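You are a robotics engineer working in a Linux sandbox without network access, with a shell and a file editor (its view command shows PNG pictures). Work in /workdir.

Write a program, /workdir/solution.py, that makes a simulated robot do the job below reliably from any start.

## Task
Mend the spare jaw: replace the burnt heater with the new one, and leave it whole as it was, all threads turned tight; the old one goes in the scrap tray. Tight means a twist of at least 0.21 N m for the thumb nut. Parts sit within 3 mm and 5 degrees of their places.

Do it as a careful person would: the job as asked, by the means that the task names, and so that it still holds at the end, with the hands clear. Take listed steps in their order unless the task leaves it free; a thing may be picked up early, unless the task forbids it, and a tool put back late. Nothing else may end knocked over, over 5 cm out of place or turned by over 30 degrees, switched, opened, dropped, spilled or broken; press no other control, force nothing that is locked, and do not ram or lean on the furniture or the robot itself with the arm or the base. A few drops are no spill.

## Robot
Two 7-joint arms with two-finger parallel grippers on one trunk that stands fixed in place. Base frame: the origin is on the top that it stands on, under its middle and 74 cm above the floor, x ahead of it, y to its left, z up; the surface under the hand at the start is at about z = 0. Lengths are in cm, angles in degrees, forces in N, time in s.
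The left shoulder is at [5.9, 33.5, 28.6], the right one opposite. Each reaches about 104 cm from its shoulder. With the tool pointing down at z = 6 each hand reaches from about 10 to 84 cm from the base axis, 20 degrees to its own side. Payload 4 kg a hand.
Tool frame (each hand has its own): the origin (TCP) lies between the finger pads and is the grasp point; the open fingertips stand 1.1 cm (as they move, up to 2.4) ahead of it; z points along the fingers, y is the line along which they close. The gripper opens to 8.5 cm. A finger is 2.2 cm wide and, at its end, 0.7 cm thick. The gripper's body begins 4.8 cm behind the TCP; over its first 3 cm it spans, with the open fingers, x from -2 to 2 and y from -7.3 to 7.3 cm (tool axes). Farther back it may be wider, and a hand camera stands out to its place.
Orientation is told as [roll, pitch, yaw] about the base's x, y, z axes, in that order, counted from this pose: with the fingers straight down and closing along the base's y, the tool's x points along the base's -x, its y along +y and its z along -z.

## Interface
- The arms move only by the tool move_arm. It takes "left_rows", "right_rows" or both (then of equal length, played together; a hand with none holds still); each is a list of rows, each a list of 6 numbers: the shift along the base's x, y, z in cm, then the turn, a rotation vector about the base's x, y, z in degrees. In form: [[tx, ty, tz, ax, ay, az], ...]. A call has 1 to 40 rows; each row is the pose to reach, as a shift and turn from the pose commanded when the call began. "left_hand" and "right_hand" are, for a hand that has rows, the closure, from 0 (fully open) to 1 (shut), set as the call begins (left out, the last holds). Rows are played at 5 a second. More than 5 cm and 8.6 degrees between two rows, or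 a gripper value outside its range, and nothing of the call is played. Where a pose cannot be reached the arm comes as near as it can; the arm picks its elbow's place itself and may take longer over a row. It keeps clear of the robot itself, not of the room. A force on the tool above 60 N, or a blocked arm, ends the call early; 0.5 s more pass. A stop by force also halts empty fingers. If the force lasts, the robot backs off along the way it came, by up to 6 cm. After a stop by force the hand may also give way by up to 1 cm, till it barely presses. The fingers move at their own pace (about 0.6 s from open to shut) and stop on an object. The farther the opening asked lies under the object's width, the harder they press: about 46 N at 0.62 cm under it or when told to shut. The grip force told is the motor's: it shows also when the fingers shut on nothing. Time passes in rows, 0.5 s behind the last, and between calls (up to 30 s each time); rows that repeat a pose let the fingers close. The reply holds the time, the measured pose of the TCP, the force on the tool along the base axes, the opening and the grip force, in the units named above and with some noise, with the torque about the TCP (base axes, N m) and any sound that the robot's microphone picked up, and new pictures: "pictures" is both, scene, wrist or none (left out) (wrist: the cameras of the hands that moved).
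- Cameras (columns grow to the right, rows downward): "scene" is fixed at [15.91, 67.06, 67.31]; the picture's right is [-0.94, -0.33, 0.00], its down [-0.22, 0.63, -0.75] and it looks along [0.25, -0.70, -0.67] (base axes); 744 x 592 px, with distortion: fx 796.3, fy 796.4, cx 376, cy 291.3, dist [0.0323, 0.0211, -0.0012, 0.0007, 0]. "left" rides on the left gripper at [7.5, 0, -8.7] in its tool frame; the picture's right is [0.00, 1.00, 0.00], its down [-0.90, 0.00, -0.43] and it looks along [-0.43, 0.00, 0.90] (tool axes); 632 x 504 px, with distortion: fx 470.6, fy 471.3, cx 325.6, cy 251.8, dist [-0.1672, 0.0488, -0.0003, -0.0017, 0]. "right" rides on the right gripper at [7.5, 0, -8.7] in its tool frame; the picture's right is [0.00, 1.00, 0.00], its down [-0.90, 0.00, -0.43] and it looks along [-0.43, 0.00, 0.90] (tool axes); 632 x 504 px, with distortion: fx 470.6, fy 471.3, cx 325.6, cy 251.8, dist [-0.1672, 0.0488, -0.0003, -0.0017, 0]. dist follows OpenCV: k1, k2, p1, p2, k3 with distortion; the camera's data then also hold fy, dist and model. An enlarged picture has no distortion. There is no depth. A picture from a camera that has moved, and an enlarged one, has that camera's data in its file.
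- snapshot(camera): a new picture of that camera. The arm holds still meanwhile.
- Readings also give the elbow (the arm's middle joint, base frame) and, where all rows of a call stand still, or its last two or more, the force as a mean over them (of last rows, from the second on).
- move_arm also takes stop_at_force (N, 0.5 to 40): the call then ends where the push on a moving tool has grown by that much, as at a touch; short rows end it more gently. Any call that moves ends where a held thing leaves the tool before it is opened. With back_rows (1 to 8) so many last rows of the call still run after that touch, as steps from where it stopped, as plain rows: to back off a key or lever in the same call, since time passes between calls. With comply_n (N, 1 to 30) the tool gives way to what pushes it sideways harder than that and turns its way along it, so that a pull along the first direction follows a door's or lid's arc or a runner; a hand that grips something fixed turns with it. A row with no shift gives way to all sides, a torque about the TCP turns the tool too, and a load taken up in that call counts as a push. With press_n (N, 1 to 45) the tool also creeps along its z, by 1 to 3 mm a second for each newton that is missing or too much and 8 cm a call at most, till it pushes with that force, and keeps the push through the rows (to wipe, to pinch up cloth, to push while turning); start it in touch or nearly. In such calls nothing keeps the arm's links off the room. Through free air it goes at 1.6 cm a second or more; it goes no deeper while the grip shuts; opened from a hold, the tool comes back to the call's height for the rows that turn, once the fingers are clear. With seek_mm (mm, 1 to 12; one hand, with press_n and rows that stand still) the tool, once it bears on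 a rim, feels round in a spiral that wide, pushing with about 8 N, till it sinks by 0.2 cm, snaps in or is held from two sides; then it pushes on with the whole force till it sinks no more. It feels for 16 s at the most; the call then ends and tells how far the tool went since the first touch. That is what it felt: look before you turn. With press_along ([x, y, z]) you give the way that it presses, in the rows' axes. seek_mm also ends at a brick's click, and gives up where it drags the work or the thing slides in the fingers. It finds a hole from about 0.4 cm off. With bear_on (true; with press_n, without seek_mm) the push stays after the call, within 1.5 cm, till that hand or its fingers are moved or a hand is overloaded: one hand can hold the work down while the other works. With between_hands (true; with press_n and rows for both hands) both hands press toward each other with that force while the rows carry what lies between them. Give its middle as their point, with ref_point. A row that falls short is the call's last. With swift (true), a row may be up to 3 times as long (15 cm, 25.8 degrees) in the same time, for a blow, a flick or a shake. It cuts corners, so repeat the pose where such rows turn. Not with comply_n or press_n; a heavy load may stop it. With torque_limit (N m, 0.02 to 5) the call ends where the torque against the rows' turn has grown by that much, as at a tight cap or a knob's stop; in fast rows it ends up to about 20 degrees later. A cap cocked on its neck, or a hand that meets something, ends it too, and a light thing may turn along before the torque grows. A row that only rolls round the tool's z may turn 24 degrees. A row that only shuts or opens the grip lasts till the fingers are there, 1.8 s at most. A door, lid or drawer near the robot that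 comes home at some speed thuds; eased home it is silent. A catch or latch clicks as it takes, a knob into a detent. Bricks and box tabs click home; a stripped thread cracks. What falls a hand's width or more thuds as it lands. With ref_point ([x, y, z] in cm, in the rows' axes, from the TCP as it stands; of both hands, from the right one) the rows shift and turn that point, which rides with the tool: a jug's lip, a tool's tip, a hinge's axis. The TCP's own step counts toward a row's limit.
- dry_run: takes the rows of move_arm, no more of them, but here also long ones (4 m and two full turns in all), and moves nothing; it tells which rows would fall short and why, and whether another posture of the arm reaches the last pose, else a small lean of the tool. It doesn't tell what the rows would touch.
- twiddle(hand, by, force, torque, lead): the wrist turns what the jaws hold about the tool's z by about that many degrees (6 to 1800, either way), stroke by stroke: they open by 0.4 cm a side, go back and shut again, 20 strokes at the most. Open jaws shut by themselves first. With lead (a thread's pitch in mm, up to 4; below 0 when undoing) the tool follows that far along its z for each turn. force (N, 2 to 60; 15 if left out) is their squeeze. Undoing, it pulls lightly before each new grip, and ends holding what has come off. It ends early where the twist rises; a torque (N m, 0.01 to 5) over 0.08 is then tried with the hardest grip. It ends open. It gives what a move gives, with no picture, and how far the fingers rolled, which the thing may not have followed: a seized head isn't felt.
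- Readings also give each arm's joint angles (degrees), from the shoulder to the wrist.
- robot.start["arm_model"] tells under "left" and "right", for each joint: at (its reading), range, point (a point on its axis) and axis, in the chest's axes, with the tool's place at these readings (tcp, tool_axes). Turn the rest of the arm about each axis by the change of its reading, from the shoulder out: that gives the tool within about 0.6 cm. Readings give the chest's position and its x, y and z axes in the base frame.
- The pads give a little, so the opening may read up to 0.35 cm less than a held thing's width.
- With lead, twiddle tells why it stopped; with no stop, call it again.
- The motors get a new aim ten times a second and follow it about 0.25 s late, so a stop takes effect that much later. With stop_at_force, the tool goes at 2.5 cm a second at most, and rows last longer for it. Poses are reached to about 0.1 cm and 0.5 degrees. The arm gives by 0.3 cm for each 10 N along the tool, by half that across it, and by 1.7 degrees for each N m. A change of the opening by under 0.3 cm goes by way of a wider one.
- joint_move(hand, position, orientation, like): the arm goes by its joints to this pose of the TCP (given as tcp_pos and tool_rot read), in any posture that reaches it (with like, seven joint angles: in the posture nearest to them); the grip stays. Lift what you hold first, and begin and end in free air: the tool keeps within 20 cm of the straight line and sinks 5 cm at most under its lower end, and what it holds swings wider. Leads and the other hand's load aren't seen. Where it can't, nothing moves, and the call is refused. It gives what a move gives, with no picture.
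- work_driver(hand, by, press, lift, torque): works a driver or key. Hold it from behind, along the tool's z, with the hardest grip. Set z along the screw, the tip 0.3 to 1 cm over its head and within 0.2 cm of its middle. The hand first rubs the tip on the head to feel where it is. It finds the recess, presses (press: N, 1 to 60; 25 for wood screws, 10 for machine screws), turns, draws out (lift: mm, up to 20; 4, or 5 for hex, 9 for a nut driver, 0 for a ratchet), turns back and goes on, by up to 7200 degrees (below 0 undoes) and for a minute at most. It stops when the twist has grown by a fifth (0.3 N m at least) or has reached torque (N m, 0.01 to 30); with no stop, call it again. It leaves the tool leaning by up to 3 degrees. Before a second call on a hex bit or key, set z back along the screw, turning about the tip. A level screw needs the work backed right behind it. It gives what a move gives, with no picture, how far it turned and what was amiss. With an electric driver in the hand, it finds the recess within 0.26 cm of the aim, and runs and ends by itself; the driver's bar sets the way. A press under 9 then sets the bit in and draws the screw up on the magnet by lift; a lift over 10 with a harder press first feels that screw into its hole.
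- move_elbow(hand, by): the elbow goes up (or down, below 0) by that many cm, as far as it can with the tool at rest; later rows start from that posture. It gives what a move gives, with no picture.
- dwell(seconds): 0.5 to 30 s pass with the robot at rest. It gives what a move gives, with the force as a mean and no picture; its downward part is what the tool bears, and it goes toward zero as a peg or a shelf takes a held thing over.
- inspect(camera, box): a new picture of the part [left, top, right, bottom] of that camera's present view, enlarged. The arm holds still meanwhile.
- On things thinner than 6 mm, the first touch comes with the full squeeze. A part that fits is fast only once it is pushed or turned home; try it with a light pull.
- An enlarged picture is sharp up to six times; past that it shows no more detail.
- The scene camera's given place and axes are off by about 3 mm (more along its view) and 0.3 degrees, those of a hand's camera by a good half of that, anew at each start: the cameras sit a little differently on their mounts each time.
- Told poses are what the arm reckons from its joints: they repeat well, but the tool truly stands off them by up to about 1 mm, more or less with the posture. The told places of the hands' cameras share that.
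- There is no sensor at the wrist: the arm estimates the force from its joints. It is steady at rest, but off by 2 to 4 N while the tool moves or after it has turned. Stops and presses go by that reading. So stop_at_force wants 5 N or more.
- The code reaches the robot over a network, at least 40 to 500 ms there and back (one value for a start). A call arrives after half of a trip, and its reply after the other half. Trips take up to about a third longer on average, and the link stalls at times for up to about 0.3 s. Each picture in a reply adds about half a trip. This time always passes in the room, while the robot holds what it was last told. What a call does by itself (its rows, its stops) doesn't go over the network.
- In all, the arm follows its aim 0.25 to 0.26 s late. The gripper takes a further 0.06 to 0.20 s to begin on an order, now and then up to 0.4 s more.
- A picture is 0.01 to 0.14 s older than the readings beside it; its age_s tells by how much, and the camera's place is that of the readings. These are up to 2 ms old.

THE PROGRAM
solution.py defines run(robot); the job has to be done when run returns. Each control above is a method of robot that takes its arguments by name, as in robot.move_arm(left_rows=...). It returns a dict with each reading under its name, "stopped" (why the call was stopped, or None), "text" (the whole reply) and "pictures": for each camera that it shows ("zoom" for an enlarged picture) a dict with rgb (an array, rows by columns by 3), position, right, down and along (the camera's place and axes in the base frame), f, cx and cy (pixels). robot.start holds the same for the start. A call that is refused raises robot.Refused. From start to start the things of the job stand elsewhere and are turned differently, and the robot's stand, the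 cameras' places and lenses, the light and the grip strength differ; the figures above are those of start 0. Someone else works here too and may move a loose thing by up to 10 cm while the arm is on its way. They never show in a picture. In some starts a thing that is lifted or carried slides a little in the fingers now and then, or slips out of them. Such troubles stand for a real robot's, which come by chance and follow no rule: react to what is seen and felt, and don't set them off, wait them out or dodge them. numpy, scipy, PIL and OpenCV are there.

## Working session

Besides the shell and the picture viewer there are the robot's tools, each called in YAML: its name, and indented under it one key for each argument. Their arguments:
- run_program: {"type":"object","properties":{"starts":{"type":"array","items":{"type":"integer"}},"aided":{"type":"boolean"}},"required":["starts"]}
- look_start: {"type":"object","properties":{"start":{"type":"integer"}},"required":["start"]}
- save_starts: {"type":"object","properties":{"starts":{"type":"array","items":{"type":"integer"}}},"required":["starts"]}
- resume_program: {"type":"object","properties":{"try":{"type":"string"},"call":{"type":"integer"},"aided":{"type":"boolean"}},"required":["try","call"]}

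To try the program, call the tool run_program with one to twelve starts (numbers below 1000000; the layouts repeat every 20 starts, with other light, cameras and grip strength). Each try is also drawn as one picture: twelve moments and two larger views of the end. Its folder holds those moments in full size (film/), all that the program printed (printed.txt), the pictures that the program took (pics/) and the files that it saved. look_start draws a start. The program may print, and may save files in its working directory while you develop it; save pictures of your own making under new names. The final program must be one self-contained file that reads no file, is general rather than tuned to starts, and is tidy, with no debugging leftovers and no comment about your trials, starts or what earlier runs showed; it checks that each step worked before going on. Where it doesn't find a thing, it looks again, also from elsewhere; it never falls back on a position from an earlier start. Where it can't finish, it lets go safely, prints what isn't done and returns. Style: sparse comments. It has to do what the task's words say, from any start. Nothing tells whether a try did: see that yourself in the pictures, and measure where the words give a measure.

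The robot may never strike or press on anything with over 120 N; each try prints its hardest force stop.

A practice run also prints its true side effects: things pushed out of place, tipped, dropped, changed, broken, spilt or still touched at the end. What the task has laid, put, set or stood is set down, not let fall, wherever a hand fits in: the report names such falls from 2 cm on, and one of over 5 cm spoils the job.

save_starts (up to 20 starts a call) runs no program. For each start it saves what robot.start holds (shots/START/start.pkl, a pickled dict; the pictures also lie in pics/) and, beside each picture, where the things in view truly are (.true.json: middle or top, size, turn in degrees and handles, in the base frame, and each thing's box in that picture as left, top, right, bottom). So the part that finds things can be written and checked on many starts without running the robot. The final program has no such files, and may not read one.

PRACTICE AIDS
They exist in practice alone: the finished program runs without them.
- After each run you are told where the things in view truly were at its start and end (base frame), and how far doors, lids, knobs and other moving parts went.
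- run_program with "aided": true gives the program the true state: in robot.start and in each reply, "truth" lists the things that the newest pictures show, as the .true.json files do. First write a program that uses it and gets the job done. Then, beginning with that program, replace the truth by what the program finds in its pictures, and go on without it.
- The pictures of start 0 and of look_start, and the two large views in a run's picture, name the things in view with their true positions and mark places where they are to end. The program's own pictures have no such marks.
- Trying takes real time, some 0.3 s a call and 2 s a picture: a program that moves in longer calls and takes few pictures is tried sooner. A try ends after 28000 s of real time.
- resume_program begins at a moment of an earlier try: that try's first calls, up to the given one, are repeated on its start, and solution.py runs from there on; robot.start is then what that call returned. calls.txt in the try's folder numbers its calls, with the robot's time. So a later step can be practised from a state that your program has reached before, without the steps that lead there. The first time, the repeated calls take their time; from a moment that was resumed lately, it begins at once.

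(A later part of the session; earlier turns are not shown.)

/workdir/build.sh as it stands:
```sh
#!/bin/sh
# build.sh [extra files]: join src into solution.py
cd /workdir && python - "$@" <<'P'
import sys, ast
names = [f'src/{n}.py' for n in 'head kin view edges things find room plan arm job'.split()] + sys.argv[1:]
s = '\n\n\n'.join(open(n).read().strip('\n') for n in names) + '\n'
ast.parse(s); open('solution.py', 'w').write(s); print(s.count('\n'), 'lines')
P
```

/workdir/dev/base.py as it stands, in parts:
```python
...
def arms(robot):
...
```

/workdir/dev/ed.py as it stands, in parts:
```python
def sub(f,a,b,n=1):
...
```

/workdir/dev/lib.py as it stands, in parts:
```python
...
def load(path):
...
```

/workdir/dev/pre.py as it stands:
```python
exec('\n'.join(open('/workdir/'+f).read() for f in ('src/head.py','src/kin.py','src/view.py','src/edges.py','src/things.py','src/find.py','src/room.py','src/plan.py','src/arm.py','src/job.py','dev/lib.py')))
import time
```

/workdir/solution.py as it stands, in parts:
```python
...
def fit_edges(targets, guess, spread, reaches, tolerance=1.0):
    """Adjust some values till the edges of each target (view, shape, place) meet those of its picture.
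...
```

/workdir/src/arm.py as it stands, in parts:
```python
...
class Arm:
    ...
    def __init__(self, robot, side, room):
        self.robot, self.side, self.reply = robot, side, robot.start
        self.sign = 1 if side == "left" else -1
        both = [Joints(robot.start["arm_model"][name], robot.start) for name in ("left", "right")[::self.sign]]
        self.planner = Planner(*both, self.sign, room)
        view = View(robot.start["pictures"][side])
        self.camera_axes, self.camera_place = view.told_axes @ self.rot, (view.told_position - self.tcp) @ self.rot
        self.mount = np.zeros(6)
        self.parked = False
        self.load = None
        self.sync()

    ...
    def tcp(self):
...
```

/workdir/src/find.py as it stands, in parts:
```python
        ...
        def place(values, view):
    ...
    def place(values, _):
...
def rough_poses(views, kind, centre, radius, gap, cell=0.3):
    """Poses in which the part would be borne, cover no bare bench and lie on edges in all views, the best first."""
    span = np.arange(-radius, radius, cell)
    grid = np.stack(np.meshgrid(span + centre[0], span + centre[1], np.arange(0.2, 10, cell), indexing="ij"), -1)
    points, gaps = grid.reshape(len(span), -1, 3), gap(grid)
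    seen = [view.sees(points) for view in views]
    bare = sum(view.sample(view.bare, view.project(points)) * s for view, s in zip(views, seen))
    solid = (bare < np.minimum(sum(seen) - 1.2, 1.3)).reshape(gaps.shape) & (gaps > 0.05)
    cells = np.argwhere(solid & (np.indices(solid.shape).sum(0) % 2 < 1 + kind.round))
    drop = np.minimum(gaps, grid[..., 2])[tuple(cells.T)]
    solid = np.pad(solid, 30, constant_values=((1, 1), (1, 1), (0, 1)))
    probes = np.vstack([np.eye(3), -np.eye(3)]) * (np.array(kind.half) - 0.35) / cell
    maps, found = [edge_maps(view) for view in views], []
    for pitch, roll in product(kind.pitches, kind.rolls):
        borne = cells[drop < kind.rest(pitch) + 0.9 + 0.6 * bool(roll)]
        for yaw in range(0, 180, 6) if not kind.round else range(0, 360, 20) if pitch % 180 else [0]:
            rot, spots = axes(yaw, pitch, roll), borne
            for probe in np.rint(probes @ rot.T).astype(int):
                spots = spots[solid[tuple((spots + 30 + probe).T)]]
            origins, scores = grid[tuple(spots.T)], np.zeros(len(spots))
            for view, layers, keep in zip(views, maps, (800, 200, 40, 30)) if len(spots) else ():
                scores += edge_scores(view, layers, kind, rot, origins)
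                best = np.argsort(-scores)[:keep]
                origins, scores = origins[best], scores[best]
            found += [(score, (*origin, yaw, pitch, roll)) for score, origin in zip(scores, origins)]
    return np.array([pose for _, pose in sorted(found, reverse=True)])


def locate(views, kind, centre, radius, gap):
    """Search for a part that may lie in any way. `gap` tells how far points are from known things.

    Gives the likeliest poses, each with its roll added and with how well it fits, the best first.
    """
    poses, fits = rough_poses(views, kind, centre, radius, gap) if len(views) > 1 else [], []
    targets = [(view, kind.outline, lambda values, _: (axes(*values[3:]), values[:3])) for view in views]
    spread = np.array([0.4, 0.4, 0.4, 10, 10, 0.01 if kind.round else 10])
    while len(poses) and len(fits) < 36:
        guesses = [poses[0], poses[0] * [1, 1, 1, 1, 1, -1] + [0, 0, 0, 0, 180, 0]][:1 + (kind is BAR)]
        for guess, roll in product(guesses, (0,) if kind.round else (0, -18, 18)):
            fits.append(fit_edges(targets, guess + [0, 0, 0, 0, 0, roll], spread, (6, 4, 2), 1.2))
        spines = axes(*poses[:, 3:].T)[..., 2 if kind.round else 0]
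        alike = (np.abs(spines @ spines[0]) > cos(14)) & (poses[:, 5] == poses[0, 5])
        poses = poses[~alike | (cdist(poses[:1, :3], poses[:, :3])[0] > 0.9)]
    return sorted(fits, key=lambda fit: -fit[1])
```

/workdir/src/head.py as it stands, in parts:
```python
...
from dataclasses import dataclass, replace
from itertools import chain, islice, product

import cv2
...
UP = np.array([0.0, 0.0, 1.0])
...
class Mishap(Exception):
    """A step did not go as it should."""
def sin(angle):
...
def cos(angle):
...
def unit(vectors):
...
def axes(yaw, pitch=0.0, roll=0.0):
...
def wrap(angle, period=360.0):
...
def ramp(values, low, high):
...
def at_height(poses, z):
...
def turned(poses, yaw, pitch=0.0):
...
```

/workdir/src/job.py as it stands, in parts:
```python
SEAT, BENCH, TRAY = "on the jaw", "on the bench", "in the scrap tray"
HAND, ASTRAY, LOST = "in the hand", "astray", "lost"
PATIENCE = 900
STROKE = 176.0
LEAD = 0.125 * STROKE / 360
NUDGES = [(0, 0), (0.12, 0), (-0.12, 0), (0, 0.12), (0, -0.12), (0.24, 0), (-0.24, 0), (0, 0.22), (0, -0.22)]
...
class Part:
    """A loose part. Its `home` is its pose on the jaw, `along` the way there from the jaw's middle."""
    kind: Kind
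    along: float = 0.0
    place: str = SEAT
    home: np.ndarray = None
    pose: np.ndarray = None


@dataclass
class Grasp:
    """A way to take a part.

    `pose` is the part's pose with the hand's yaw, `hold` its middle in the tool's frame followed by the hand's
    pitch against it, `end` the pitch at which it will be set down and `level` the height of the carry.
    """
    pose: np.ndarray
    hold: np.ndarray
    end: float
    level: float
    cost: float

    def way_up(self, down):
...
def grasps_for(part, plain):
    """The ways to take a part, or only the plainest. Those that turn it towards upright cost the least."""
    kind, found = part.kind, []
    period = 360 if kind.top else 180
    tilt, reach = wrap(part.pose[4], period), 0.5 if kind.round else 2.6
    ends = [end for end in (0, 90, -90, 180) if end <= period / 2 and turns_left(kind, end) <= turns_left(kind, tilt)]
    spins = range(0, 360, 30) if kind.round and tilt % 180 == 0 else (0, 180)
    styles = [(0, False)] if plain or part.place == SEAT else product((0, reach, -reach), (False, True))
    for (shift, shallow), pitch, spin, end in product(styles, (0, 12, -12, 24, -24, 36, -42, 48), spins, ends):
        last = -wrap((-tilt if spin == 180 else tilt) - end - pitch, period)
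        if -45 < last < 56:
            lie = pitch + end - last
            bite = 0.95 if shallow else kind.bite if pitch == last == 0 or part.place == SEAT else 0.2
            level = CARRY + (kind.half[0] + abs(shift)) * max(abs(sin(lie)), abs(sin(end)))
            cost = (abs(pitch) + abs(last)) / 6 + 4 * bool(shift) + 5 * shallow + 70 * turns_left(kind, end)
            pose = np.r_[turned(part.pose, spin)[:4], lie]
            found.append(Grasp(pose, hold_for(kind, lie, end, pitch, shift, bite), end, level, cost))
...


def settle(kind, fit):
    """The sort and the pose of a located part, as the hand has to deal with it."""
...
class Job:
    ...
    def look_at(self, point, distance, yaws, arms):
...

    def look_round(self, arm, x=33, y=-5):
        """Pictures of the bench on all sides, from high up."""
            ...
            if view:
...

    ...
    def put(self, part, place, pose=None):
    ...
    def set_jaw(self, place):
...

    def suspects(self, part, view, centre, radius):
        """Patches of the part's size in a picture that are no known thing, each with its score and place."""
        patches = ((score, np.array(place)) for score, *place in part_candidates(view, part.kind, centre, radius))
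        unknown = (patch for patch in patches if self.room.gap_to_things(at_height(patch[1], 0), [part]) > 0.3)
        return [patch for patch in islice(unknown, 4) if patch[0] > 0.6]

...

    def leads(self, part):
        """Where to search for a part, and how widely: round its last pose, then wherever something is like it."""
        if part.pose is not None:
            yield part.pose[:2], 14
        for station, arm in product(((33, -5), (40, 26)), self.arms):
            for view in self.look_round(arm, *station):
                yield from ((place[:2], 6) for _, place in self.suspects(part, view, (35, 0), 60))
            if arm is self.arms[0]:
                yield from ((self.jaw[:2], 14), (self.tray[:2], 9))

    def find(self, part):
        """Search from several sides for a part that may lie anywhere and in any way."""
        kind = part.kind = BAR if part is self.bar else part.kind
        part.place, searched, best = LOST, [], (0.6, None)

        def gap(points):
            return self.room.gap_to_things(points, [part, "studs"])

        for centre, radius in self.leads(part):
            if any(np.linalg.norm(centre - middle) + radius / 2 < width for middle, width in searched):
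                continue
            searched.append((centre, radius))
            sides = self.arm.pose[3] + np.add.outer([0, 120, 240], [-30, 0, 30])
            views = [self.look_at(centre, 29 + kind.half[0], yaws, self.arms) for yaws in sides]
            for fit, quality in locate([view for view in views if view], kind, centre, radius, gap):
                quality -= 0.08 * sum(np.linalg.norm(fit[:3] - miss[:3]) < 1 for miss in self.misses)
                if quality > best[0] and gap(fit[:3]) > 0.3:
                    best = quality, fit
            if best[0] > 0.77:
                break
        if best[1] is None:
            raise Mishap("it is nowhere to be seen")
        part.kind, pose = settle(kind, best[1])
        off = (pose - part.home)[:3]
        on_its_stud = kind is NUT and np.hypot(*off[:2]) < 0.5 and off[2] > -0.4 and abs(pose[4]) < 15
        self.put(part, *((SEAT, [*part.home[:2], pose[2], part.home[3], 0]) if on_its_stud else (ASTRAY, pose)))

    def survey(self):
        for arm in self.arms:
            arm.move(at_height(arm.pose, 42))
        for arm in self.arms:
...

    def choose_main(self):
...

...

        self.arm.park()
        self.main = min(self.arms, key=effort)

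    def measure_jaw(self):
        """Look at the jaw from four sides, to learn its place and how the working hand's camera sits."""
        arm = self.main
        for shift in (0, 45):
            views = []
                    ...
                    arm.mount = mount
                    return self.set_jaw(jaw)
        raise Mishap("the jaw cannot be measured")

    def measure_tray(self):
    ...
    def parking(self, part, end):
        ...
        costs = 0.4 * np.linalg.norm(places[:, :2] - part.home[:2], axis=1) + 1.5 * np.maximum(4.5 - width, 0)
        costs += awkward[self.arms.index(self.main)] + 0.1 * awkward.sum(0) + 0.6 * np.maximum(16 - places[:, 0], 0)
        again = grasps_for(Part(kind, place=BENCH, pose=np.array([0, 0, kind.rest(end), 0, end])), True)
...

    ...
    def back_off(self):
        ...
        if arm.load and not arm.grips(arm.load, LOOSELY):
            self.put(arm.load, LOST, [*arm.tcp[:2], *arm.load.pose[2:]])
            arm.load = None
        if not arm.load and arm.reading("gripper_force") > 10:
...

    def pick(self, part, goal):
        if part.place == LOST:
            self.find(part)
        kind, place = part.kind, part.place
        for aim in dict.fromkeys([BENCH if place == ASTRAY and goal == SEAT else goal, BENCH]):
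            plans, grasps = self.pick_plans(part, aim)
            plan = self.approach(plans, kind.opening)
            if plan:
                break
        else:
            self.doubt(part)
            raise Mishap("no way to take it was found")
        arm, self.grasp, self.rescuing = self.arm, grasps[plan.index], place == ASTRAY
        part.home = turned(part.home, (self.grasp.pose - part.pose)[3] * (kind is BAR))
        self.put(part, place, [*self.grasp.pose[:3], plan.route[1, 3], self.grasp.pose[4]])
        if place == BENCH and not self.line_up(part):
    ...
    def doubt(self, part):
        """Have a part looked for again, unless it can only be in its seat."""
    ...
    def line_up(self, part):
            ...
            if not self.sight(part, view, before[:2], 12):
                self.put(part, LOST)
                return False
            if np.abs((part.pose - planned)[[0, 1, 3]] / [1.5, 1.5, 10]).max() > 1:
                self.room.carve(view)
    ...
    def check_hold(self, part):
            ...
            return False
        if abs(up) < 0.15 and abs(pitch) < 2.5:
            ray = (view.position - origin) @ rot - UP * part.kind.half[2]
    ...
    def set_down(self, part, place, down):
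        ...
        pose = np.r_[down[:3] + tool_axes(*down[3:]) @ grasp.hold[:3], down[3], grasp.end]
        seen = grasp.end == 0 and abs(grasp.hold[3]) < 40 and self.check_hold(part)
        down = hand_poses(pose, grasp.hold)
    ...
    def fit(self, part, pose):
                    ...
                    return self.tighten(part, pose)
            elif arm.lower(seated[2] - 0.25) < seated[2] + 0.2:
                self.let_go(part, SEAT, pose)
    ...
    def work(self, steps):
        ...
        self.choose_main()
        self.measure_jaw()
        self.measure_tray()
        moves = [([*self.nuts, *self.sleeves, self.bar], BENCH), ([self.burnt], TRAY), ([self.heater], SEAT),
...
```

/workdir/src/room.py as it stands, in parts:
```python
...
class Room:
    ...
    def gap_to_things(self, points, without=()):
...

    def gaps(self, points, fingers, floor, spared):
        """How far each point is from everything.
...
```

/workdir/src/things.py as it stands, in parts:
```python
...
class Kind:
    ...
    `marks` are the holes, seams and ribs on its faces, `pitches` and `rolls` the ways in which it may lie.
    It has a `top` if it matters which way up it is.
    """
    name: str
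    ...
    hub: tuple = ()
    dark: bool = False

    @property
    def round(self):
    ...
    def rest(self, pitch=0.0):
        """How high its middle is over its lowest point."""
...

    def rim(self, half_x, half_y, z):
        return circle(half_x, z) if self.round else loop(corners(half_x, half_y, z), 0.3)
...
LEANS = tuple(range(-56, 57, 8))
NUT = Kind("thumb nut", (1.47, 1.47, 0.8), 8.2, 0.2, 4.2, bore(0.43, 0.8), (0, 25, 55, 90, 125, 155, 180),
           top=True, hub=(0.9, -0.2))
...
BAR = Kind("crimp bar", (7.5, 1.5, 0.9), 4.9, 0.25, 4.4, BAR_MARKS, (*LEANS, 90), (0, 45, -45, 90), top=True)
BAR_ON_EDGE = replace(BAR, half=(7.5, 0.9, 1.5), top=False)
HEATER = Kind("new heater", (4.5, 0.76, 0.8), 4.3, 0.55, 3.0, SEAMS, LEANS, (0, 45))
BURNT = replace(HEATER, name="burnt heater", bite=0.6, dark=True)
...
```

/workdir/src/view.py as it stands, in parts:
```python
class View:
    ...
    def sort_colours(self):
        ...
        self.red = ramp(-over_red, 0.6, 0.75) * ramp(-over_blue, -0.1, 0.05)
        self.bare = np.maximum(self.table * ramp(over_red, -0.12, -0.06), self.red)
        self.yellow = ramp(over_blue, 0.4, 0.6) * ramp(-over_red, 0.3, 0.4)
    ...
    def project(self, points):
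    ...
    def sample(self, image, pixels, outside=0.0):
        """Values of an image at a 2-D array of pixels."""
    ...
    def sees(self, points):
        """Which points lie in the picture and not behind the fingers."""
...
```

View /tmp/m1.png

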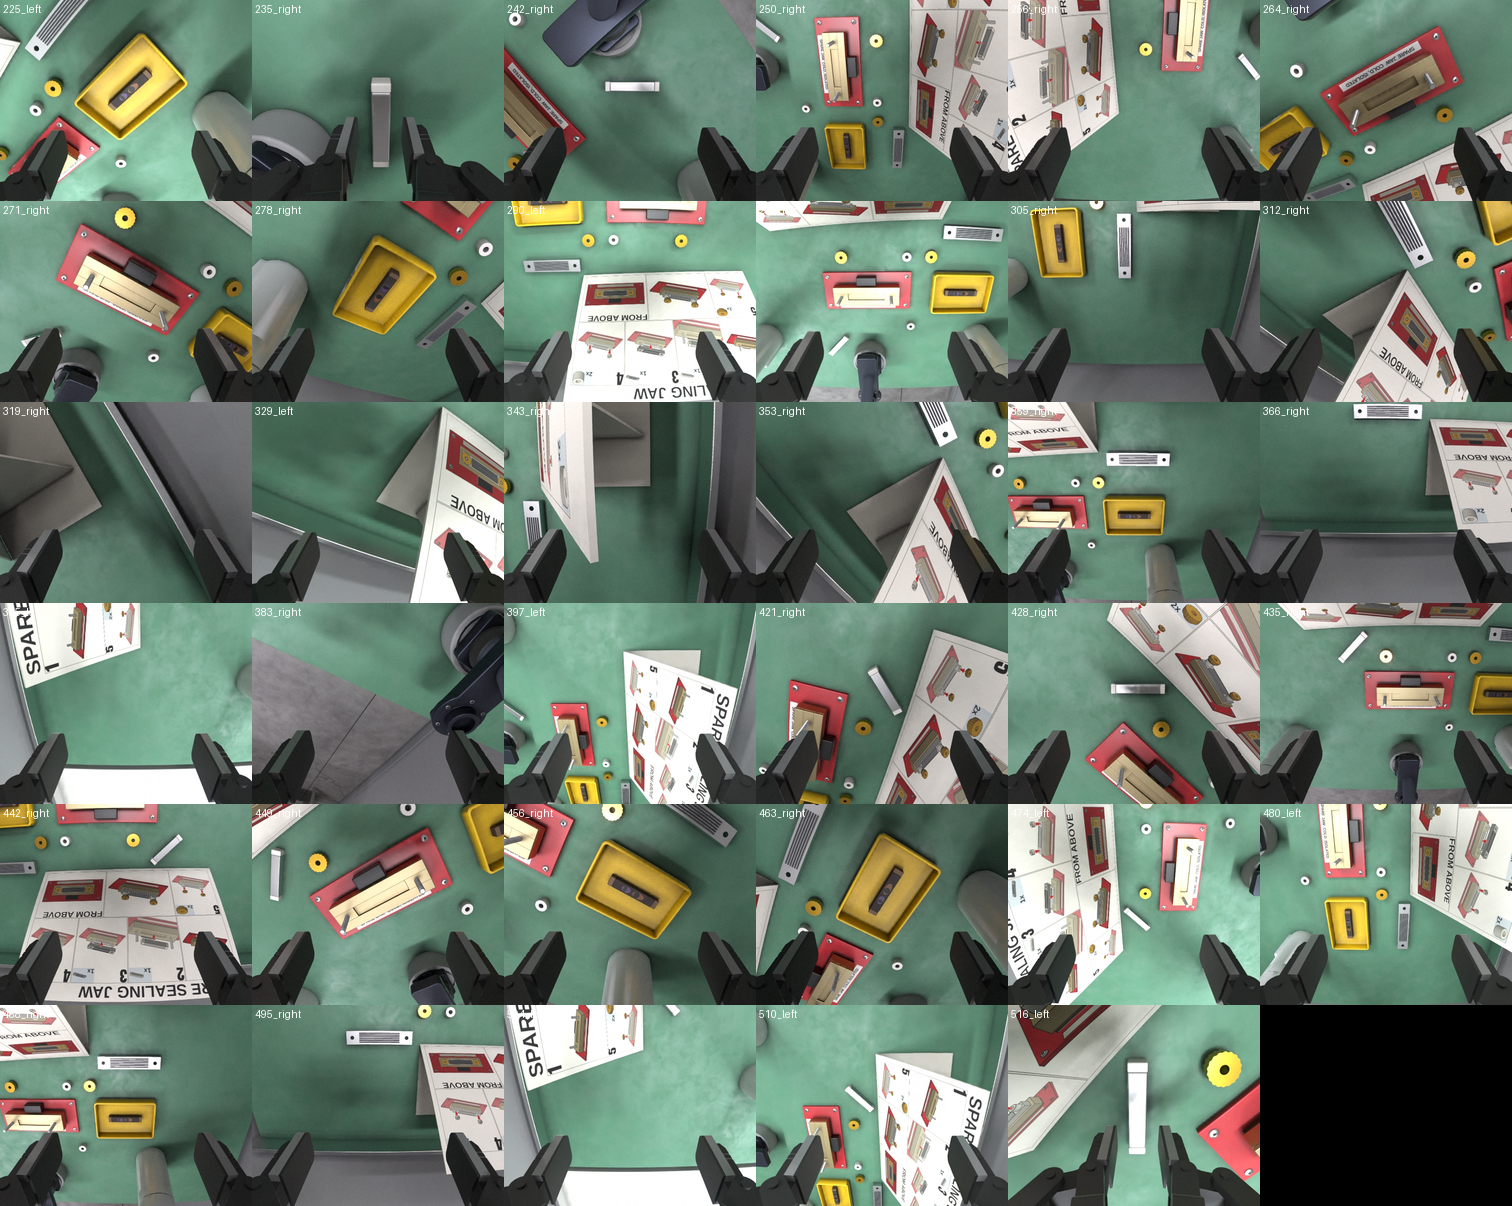

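```bash
cd /workdir; rm -rf src_v2; cp -r src src_v2
cat > /tmp/e.py <<'E'
exec(open('/workdir/dev/ed.py').read())
# things
sub('src/things.py','''    It has a `top` if it matters which way up it is.
''','''    It has a `top` if it matters which way up it is. `blur` is how far one picture may mistake its height.
''')
sub('src/things.py','''    dark: bool = False
''','''    dark: bool = False
    blur: float = 0.15
''')
sub('src/things.py','''    def rim(self, half_x, half_y, z):''','''    def on_edge(self):
        """The same part rolled on to its narrow side, to be held by its top and its underside."""
        half_x, half_y, half_z = self.half
        return replace(self, half=(half_x, half_z, half_y), opening=2 * half_z + 1.6, top=False, hub=())

    def rim(self, half_x, half_y, z):''')
sub('src/things.py','BAR_ON_EDGE = replace(BAR, half=(7.5, 0.9, 1.5), top=False)','BAR_ON_EDGE = BAR.on_edge()')
sub('src/things.py','SEAMS, LEANS, (0, 45))','SEAMS, LEANS, (0, 45), blur=0.3)')
# room
sub('src/room.py','''    def gaps(self, points, fingers''','''    def is_open(self, points):
        """Which points are over or beside bare bench or a known thing, and not on some large unknown one."""
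        near = ndimage.binary_dilation((self.height <= 2) | (self.gap_to_things(self.cells) < 1), np.ones((3, 3)))
        cells = np.clip(np.rint(points - self.CORNER).astype(int)[..., :2], 0, np.array(near.shape) - 1)
        return near[cells[..., 0], cells[..., 1]]

    def gaps(self, points, fingers''')
# arm
sub('src/arm.py','''        self.parked = False
        self.load''','''        self.parked = self.calibrated = False
        self.load''')
# find
s=open('src/find.py').read()
a=s.index('def locate(')
s=s[:a]+'''def rib_evidence(views, rot, origin):
    """What the bar's ribs say to a pose: from 1 if they show on its top to -1 if they show on its underside."""
    strip = np.stack(np.meshgrid(np.arange(-4, 4.1, 0.5), np.arange(-0.75, 0.8, 0.1), [0]), -1)[:, :, 0]
    shown, due = {1: 0.0, -1: 0.0}, False
    for view, side in product(views, shown):
        points = (strip + UP * side) @ rot.T + origin
        if side * unit(view.position - origin) @ rot[:, 2] > 0.2 and view.sees(points).mean() > 0.7:
            shade = np.log(view.sample(view.rgb, view.project(points)).mean((1, 2)) + 6)
            shown[side] = max(shown[side], ramp(abs(np.fft.rfft(shade)[4]) / 8, 0.06, 0.16))
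            due |= side > 0
    return shown[1] - shown[-1] - 0.5 * due * (1 - shown[1])


def locate(views, kind, centre, radius, gap, hunches):
    """Search for a part that may lie in any way. `gap` tells how far points are from known things.

    Gives the hunches and the likeliest other poses, each fitted, with its roll added and with how well it fits.
    """
    targets = [(view, kind.outline, lambda values, _: (axes(*values[3:]), values[:3])) for view in views]
    spread = np.array([0.4, 0.4, 0.4, 10, 10, 0.01 if kind.round else 10])
    poses, guesses = rough_poses(views, kind, centre, radius, gap), [np.r_[hunch, 0] for hunch in hunches]
    while len(poses) and len(guesses) < 36:
        ways_up = [poses[0], poses[0] * [1, 1, 1, 1, 1, -1] + [0, 0, 0, 0, 180, 0]][:1 + (kind is BAR)]
        guesses += [pose + [0, 0, 0, 0, 0, roll] for pose in ways_up for roll in (0, -18, 18)[:1 if kind.round else 3]]
        spines = axes(*poses[:, 3:].T)[..., 2 if kind.round else 0]
        alike = (np.abs(spines @ spines[0]) > cos(14)) & (poses[:, 5] == poses[0, 5])
        poses = poses[~alike | (cdist(poses[:1, :3], poses[:, :3])[0] > 0.9)]
    for guess in guesses:
        fit, quality = fit_edges(targets, guess, spread, (6, 4, 2), 1.2)
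        yield fit, quality + (0.12 * rib_evidence(views, axes(*fit[3:]), fit[:3]) if kind is BAR else 0)
'''
s=s.replace('''    bare = sum(view.sample(view.bare, view.project(points)) * s for view, s in zip(views, seen))
''','''    ground = [view.bare if kind is NUT else np.maximum(view.bare, view.yellow) for view in views]
    bare = sum(view.sample(image, view.project(points)) * s for view, image, s in zip(views, ground, seen))
''')
open('src/find.py','w').write(s)
sub('src/view.py','self.bare = np.maximum(self.table * ramp(over_red, -0.12, -0.06), self.red)','self.bare = np.maximum(self.table * ramp(over_red, -0.12, -0.06) * ramp(light, -0.45, -0.3), self.red)')
# job
sub('src/job.py','''    """A loose part. Its `home` is its pose on the jaw, `along` the way there from the jaw's middle."""
    kind: Kind
    along: float = 0.0
    place: str = SEAT
    home: np.ndarray = None
    pose: np.ndarray = None
''','''    """A loose part. Its `home` is its pose on the jaw, `along` the way there from the jaw's middle.

    Its `kind` changes while it lies on edge; `sort` is what it is when it does not.
    """
    kind: Kind
    along: float = 0.0
    place: str = SEAT
    home: np.ndarray = None
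    pose: np.ndarray = None

    def __post_init__(self):
        self.sort = self.kind

    def is_home(self, fit):
        """Whether a located pose is the one in its seat. A nut may be anywhere on its stud."""
        kind, rot = self.sort, axes(*fit[3:])
        upright = rot[2, 2] > cos(15) if kind.top else abs(rot[2, 0]) < sin(15)
        in_line = kind.round or abs(wrap(fit[3] - self.home[3], 180)) < 3
        rise = fit[2] - self.home[2] + kind.half[0] * abs(rot[2, 0])
        return upright and in_line and np.hypot(*fit[:2] - self.home[:2]) < 0.4 and -0.4 < rise < 0.3 + (kind is NUT)
''')
sub('src/job.py','PATIENCE = 900\n','PATIENCE = 900\nLIKELY, SURE = 0.64, 0.77\n')
sub('src/job.py','0.5 if kind.round else 2.6','0.5 if kind.half[0] < 2 else 2.6')
sub('src/job.py','''    def look_round(self, arm, x=33, y=-5):''','''    def look_closely(self, point, distance):
        """Pictures of a spot from three sides. The other arm helps only if the working one gets fewer than two."""
        sides, views = self.arm.pose[3] + np.add.outer([0, 120, 240], [-30, 0, 30]), []
        for arm in self.arms:
            if len(views) < 2:
                if not arm.calibrated:
                    self.measure_jaw(arm)
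                views += filter(None, (self.look_at(point, distance, yaws, [arm]) for yaws in sides))
        return views

    def look_round(self, arm, x=33, y=-5):''')
sub('src/job.py','''        unknown = (patch for patch in patches if self.room.gap_to_things(at_height(patch[1], 0), [part]) > 0.3)
''','''        unknown = (patch for patch in patches if self.gap(part, at_height(patch[1], 0)) > 0.3)
''')
sub('src/job.py','''    def suspects(self, part''','''    def gap(self, part, points):
        """How far points are from everything that the part cannot share a place with."""
        inside = [self.burnt, self.heater] if part is self.bar else []
        spared = [part, "studs", *(other for other in inside if other.place == SEAT)]
        return self.room.gap_to_things(points, spared) * self.room.is_open(points)

    def suspects(self, part''')
s=open('src/job.py').read()
a=s.index('    def leads(self'); b=s.index('    def survey(self')
s=s[:a]+'''    def leads(self, part):
        """Where to search for a part, and how widely: round its last pose, then wherever something is like it."""
        if part.pose is not None:
            yield part.pose[:2], 14
        for station, arm in product(((33, -5), (40, 26)), self.arms):
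            for view in self.look_round(arm, *station):
                yield from ((place[:2], 6) for _, place in self.suspects(part, view, (35, 0), 60))
            yield from ((self.jaw[:2], 14), (self.tray[:2], 9))

    def examine(self, part, centre, radius):
        """Look for a part round a spot. Gives how well its likeliest pose fits, and that pose."""
        kind, rated = part.sort, [(0.0, None)]
        views = self.look_closely(centre, 29 + kind.half[0])
        hunches = [part.home] * bool(part.pose is not None and np.linalg.norm(part.home[:2] - centre) < radius)
        for fit, quality in locate(views, kind, centre, radius, partial(self.gap, part), hunches) if views[1:] else ():
            if part.is_home(fit) or self.gap(part, fit[:3]) > 0.3:
                expected = part.is_home(fit) or part.pose is not None and np.linalg.norm(fit[:3] - part.pose[:3]) < 1
                misses = sum(np.linalg.norm(fit[:3] - miss[:3]) < 1 for miss in self.misses)
                rated.append((quality + 0.06 * (expected - misses), fit))
        return max(rated, key=itemgetter(0))

    def find(self, part):
        """Search from several sides for a part that may lie anywhere and in any way."""
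        part.place, searched, best = LOST, [], (LIKELY, None)
        for centre, radius in self.leads(part):
            if any(np.linalg.norm(centre - middle) + radius / 2 < width for middle, width in searched):
                continue
            searched.append((centre, radius))
            quality, fit = self.examine(part, centre, radius)
            if LIKELY - 0.05 < quality < SURE:
                quality, fit = self.examine(part, fit[:2], 4)
            best = max(best, (quality, fit), key=itemgetter(0))
            if best[0] >= SURE:
                break
        if best[1] is None:
            raise Mishap("it is nowhere to be seen")
        if part.is_home(best[1]):
            part.kind = part.sort
            return self.put(part, SEAT, at_height(part.home, best[1][2]) if part.kind is NUT else part.home)
        part.kind, pose = settle(part.sort, best[1])
        if part.pose is not None and abs(wrap(pose[3] - part.pose[3])) > 90:
            pose = turned(pose, 180, -2 * pose[4])
        self.put(part, ASTRAY, pose)

'''+s[b:]
open('src/job.py','w').write(s)
sub('src/job.py','''        self.main = min(self.arms, key=effort)

    def measure_jaw(self):
        """Look at the jaw from four sides, to learn its place and how the working hand's camera sits."""
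        arm = self.main
''','''        self.arms = sorted(self.arms, key=effort)
        self.main = self.arms[0]

    def measure_jaw(self, arm):
        """Look at the jaw from four sides, to learn how a hand's camera sits. Gives the jaw's place, or None."""
        arm.calibrated = True
''')
sub('src/job.py','''                    return self.set_jaw(jaw)
        raise Mishap("the jaw cannot be measured")
''','''                    return jaw
        return None
''')
sub('src/job.py','''        self.measure_jaw()
''','''        jaw = self.measure_jaw(self.main)
        if jaw is None:
            raise Mishap("the jaw cannot be measured")
        self.set_jaw(jaw)
''')
sub('src/job.py','awkward[self.arms.index(self.main)]','awkward[self.arms.index(self.main)]')
sub('src/job.py','''            self.put(arm.load, LOST, [*arm.tcp[:2], *arm.load.pose[2:]])
''','''            self.put(arm.load, LOST, [*arm.tcp[:2], arm.load.sort.rest(), arm.pose[3], 0])
''')
sub('src/job.py','''            if plan:
                break
        else:
            self.doubt(part)
''','''            if plan:
                break
        else:
            if kind.round and abs(part.pose[4]) == 90:
                part.kind = kind.on_edge()
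                return self.put(part, place, turned(part.pose, 90, -part.pose[4]))
            self.doubt(part)
''')
sub('src/job.py','if abs(up) < 0.15 and abs(pitch) < 2.5:','if abs(up) < part.kind.blur and abs(pitch) < 1.5 + 7 * part.kind.blur:')
sub('src/job.py','seen = grasp.end == 0 and abs','seen = part.kind is part.sort and grasp.end == 0 and abs')
sub('src/job.py','''            self.put(part, LOST)
        return part.place == SEAT
''','''            self.find(part)
        return part.place == SEAT and part.pose[2] < part.home[2] + 0.3
''')
sub('src/job.py','< seated[2] + 0.2:','< seated[2] + 0.25:')
sub('src/head.py','from itertools import chain, islice, product\n','from functools import partial\nfrom itertools import chain, islice, product\nfrom operator import itemgetter\n')
E
python /tmp/e.py && ./build.sh && cp fallback_v2.py solution.py; cat dev/fake.py; cat dev/fakeall.sh
```

```text
1700 lines
"""Crude stand-in robot: checks logic and planning only.
usage: fake.py N[,x,y,yaw][:part index,nth carry,x,y,z,yaw,pitch,roll (jaw frame)] ..."""
exec(open('/workdir/dev/pre.py').read())
HEAT={9:(24,24,60),10:(14.5,24.7,120)}
class Fake:
    class Refused(Exception): pass
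    def __init__(s,n,heater=None,drop=None):
        s.start=pickle.load(open(f'/workdir/shots/{n}/start.pkl','rb')); s.t=0; T=truth(n); s.J=jaw_truth(n)
        s.ch={a:Joints(s.start['arm_model'][a],s.start) for a in ('left','right')}
        s.q={a:np.array([s.start[a+'_joint angles']],float) for a in s.ch}; s.w={a:8.5 for a in s.ch}; s.cmd={a:s.fk(a) for a in s.ch}
        h=heater or HEAT.get(n) or (*T['new heater']['centre'][:2],T['new heater']['yaw'])
        ax=axes(s.J[2])[:,0]; s.tray=s.J+25*ax; s.leaf=T['leaflet']
        s.P=[dict(k=k,c=at_height(s.J+ax*a,k.seat),R=axes(s.J[2]),th=12 if k is NUT else 0,n=0) for k,a in ((NUT,-STUD),(NUT,STUD),(SLEEVE,-STUD),(SLEEVE,STUD),(BAR,0),(BURNT,0))]
        s.P+=[dict(k=HEATER,c=at_height(h,.8),R=axes(h[2]),th=0,n=0)]
        s.held=None; s.swings=0; s.drop=drop; s.falls=[]
    def fk(s,a): P,_,R=s.ch[a].frames(s.q[a]); return P[0,7],R[0]
    def low(s,h):
        z=np.abs(h['R'][2]); k=h['k']
        return h['c'][2]-(np.hypot(*z[:2])*k.half[0]+z[2]*k.half[2] if k.round else z@k.half)
    def floor(s,h):
        ax=axes(s.J[2]); L=np.abs((h['c']-s.J)@ax)[:2]; k=h['k']
        return (8.1 if k is NUT else k.seat-k.half[2]) if (L<[8,2]).all() else .5 if (np.abs((h['c']-s.tray)@ax)[:2]<[8,5]).all() else 0
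    def reply(s,text='',stopped=None,dz=0):
        r=dict(time=s.t,text=text,stopped=stopped)
        for a in s.ch:
            p,R=s.fk(a); r.update({a+'_tcp_pos':(p+[0,0,dz]).round(2).tolist(),a+'_tool_rot':Rotation.from_matrix(R@DOWN).as_euler('xyz',degrees=True).round(1).tolist(),a+'_joint angles':s.q[a][0].round(1).tolist(),a+'_grip_width':s.w[a],a+'_wrist_force':0,a+'_gripper_force':40*(s.w[a]<1 or s.held is not None),a+'_moment':[0,0,0]})
        return r
    def follow(s,a,rows,q):
        p,R=s.cmd[a]; bad=False; c=s.ch[a]
        for r in rows:
            for i in range(6): q,e=c.step(q,(p+r[:3])[None],(turn(r[3:])@R)[None]); q=np.clip(q,*c.limits.T)
            bad|=e[0]>.2
        return q,bad,(p+r[:3],turn(r[3:])@R)
    def dry_run(s,**k):
        a='left' if 'left_rows' in k else 'right'; assert len(k[a+'_rows'])<=40
        rows=np.vstack([np.zeros(6),k[a+'_rows']]); fine=[]
        for u,v in zip(rows,rows[1:]):
            for f in np.linspace(0,1,7)[1:]: fine.append(u+f*(v-u))
        return dict(text='out of reach' if s.follow(a,fine,s.q[a])[1] else 'every row is in reach')
    def move_arm(s,**k):
        a='left' if 'left_rows' in k else 'right'; rows=np.array(k[a+'_rows']); assert 1<=len(rows)<=40
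        for u,v in zip(np.vstack([np.zeros(6),rows]),rows):
            d=turn_between(turn(u[3:]),turn(v[3:])); assert np.linalg.norm((v-u)[:3])<=5 and (np.linalg.norm(d)<=8.6 or np.hypot(*d[:2])<.2 and abs(d[2])<24),(u,v)
        p,R=s.cmd[a]; tip=p+TIP*R[:,2]
        if a+'_hand' in k:
            w=8.6*(1-k[a+'_hand'])
            if w>1:
                if s.held and not s.held['th']: f=s.low(s.held)-s.floor(s.held); s.held['c'][2]-=f; s.falls.append(f)
                s.held=None; s.w[a]=w
            elif not s.held:
                c=[x for x in s.P if (np.abs((tip-x['c'])@x['R'])<np.array(x['k'].half)+.3).all()]
                s.held=max(c,key=lambda x:x['c'][2]) if c else None; s.w[a]=2*(np.abs(R[:,1]@s.held['R'])@s.held['k'].half if not s.held['k'].round else s.held['k'].half[1]) if c else 0
                if c and not s.held['k'].round:
                    L=s.held['R'].T@R[:,1]; i=np.abs(L).argmax(); s.w[a]=2*s.held['k'].half[i]; s.held['R']=Rotation.align_vectors([R[:,1]],[s.held['R'][:,i]*np.sign(L[i])])[0].as_matrix()@s.held['R']
        s.q[a],bad,s.cmd[a]=s.follow(a,rows,s.q[a]); s.t+=len(rows)/5+.8; h=s.held; dz=0; stop=None
        if h:
            d=rows[-1]; spin=round(d[5]/176)
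            if h['th']>0 or (h['k'] is NUT and spin<0 and 7.8<h['c'][2]<9.1):
                h['th']-=spin
                if h['th']>12: h['th']=12; stop='torque'
                if h['th']>0: h['c'][2]=8.2+(12-h['th'])*.061; dz=min(0,h['c'][2]-.6+TIP-s.cmd[a][0][2])
            else:
                h['c']=p+d[:3]+turn(d[3:])@(h['c']-p); h['R']=turn(d[3:])@h['R']
                if np.hypot(*d[:2])>3:
                    h['n']+=1
                    if s.drop and h is s.P[int(s.drop[0])] and h['n']==s.drop[1]:
                        h['c']=axes(s.J[2])@s.drop[2:5]+at_height(s.J,0); h['R']=axes(s.J[2]+s.drop[5],*s.drop[6:]); s.held=None; s.w[a]=0; s.cmd[a]=s.fk(a)
                        return s.reply('the held thing left the tool','left')
                f=s.floor(h)-s.low(h)
                if f>0 and 'stop_at_force' in k:
                    s.q[a],_,s.cmd[a]=s.follow(a,np.array([[0,0,f,0,0,0]]),s.q[a]); h['c'][2]+=f; return s.reply("on the row's line",'force')
        return s.reply('out of reach' if bad else '',stop,dz)
    def twiddle(s,hand,**k): s.held=None; s.w[hand]=4.2; s.cmd[hand]=s.fk(hand); return s.reply('torque asked')
    def joint_move(s,hand,like,**k): s.q[hand]=np.array([like]); s.cmd[hand]=s.fk(hand); s.t+=4; s.swings+=1; return s.reply()
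    def snapshot(s,camera):
        pic=dict(s.start['pictures'][camera])
        if camera!='scene':
            p,R=s.fk(camera); t=np.radians(25.45); A=np.array([[0,1,0],[-np.cos(t),0,-np.sin(t)],[-np.sin(t),0,np.cos(t)]])@R.T
            pic.update(position=p+R@CAMERA,right=A[0],down=A[1],along=A[2])
        v=View(pic); im=np.zeros(v.rgb.shape,np.uint8)+100
        back=axes(s.J[2])[:,1]; g=np.mgrid[-14:100:4,-60:60:4].reshape(2,-1).T
        for c in g[g@back[:2]<(62 if back[0]>.5 else 42)]:
            Q=np.c_[c+np.array([[0,0],[4,0],[4,4],[0,4]]),np.zeros(4)]
            if (((Q-v.position)@v.axes[2])>8).all(): cv2.fillConvexPoly(im,v.project(Q).astype(np.int32),(80,110,90))
        def solid(Q):
            if (((Q-v.position)@v.axes[2])>3).all(): cv2.fillConvexPoly(im,cv2.convexHull(v.project(Q).astype(np.int32)),(100,100,100))
        def box(p,h,t): solid(np.array(list(product((-h[0],h[0]),(-h[1],h[1]),(0,t))))@axes(p[2]).T+[p[0],p[1],0])
        box(s.J,PLATE_HALF,.8); box(s.J,(8.3,2.5),9); box(s.tray,TRAY_HALF,3); box((-2,0,0),(9,4),11); box((6,33,0),(5,5),25); box((6,-33,0),(5,5),25)
        for x in np.arange(-21,21,6): solid(np.array([(x+u,y,z) for u in (0,6) for y,z in ((-9.5,0),(9.5,0),(4,26.5))])@axes(s.J[2]).T+[*s.leaf['centre'][:2],0])
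        for x in s.P:
            if x is not s.held: solid(np.array(list(product((-1,1),repeat=3)))*x['k'].half@x['R'].T+x['c'])
        pic['rgb']=im; return dict(text='',pictures={camera:pic})
def seen(v,p): return v.sees(np.array([[p[0],p[1],1.]]))[0]
def find_jaw(vs,*a): return F.J.copy()
def find_tray(vs,*a): return F.tray.copy() if any(seen(v,F.tray) for v in vs) else None
def calibrate(vs,j): return F.J.copy(),np.zeros(6),1
def fit_held(*a): return np.zeros(5),1
def fit_part(v,k,g,*a): return np.array(g,float),1
def part_candidates(v,k,c,r): return [(1,*x['c'][:2],np.degrees(np.arctan2(x['R'][1,0],x['R'][0,0]))) for x in F.P if x['k'] is k and x['c'][2]<1.6 and seen(v,x['c']) and np.linalg.norm(x['c'][:2]-c)<r]
def locate(vs,k,c,r,gap):
    out=[]
    for x in F.P:
        if x['k'] is k and np.abs(x['c'][:2]-c).max()<r and len(vs)>1:
            R=x['R']
            if k.round: z=R[:,2]; e=[np.degrees(np.arctan2(z[1],z[0])),np.degrees(np.arccos(np.clip(z[2],-1,1))),0]
            else:
                e=Rotation.from_matrix(R).as_euler('xyz',degrees=True)[::-1]
                if abs(e[2])>135: e=[e[0]+180,180-e[1],wrap(e[2]+180)]
            out.append((np.r_[x['c'],e],.9))
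    return out
import warnings; warnings.simplefilter('ignore')
exec(open('/workdir/dev/trace.py').read())
if __name__=='__main__':
  for arg in sys.argv[1:]:
    n,*d=arg.split(':'); n,*h=map(float,n.split(',')); n=int(n); F=Fake(n,h,list(map(float,d[0].split(','))) if d else None); os.makedirs(f'/tmp/fake/{arg}',exist_ok=True); os.chdir(f'/tmp/fake/{arg}')
    print(arg,end=' '); t=_time.process_time(); run(F); L=open('log.txt').read()
    ups=[round(x['R'][2,2],2) for x in F.P if x['k'].top]
    print('    sim %.0f cpu %.0f swings %d picks %d fall %.1f'%(F.t,_time.process_time()-t,F.swings,L.count('>> pick'),max(F.falls,default=0)),'UP' if min(ups)>.99 else ups,'costs',' '.join(a[0]+'%.0f'%float(b) for a,b in re.findall(r'approach .*Plan\((\w+) ([\d.]+)',L)[8:48]),flush=True)
export OMP_NUM_THREADS=1; cd /workdir; (python dev/fake.py 0 1 2 3 4 5 6 7 8 9 > /tmp/a.txt & python dev/fake.py 10 11 12 13 14 15 16 17 18 19 > /tmp/b.txt; wait); cat /tmp/a.txt /tmp/b.txt | paste - - | sed 's/The jaw is mended. | CPU [0-9]* | \[\]//' | cut -c1-220
```

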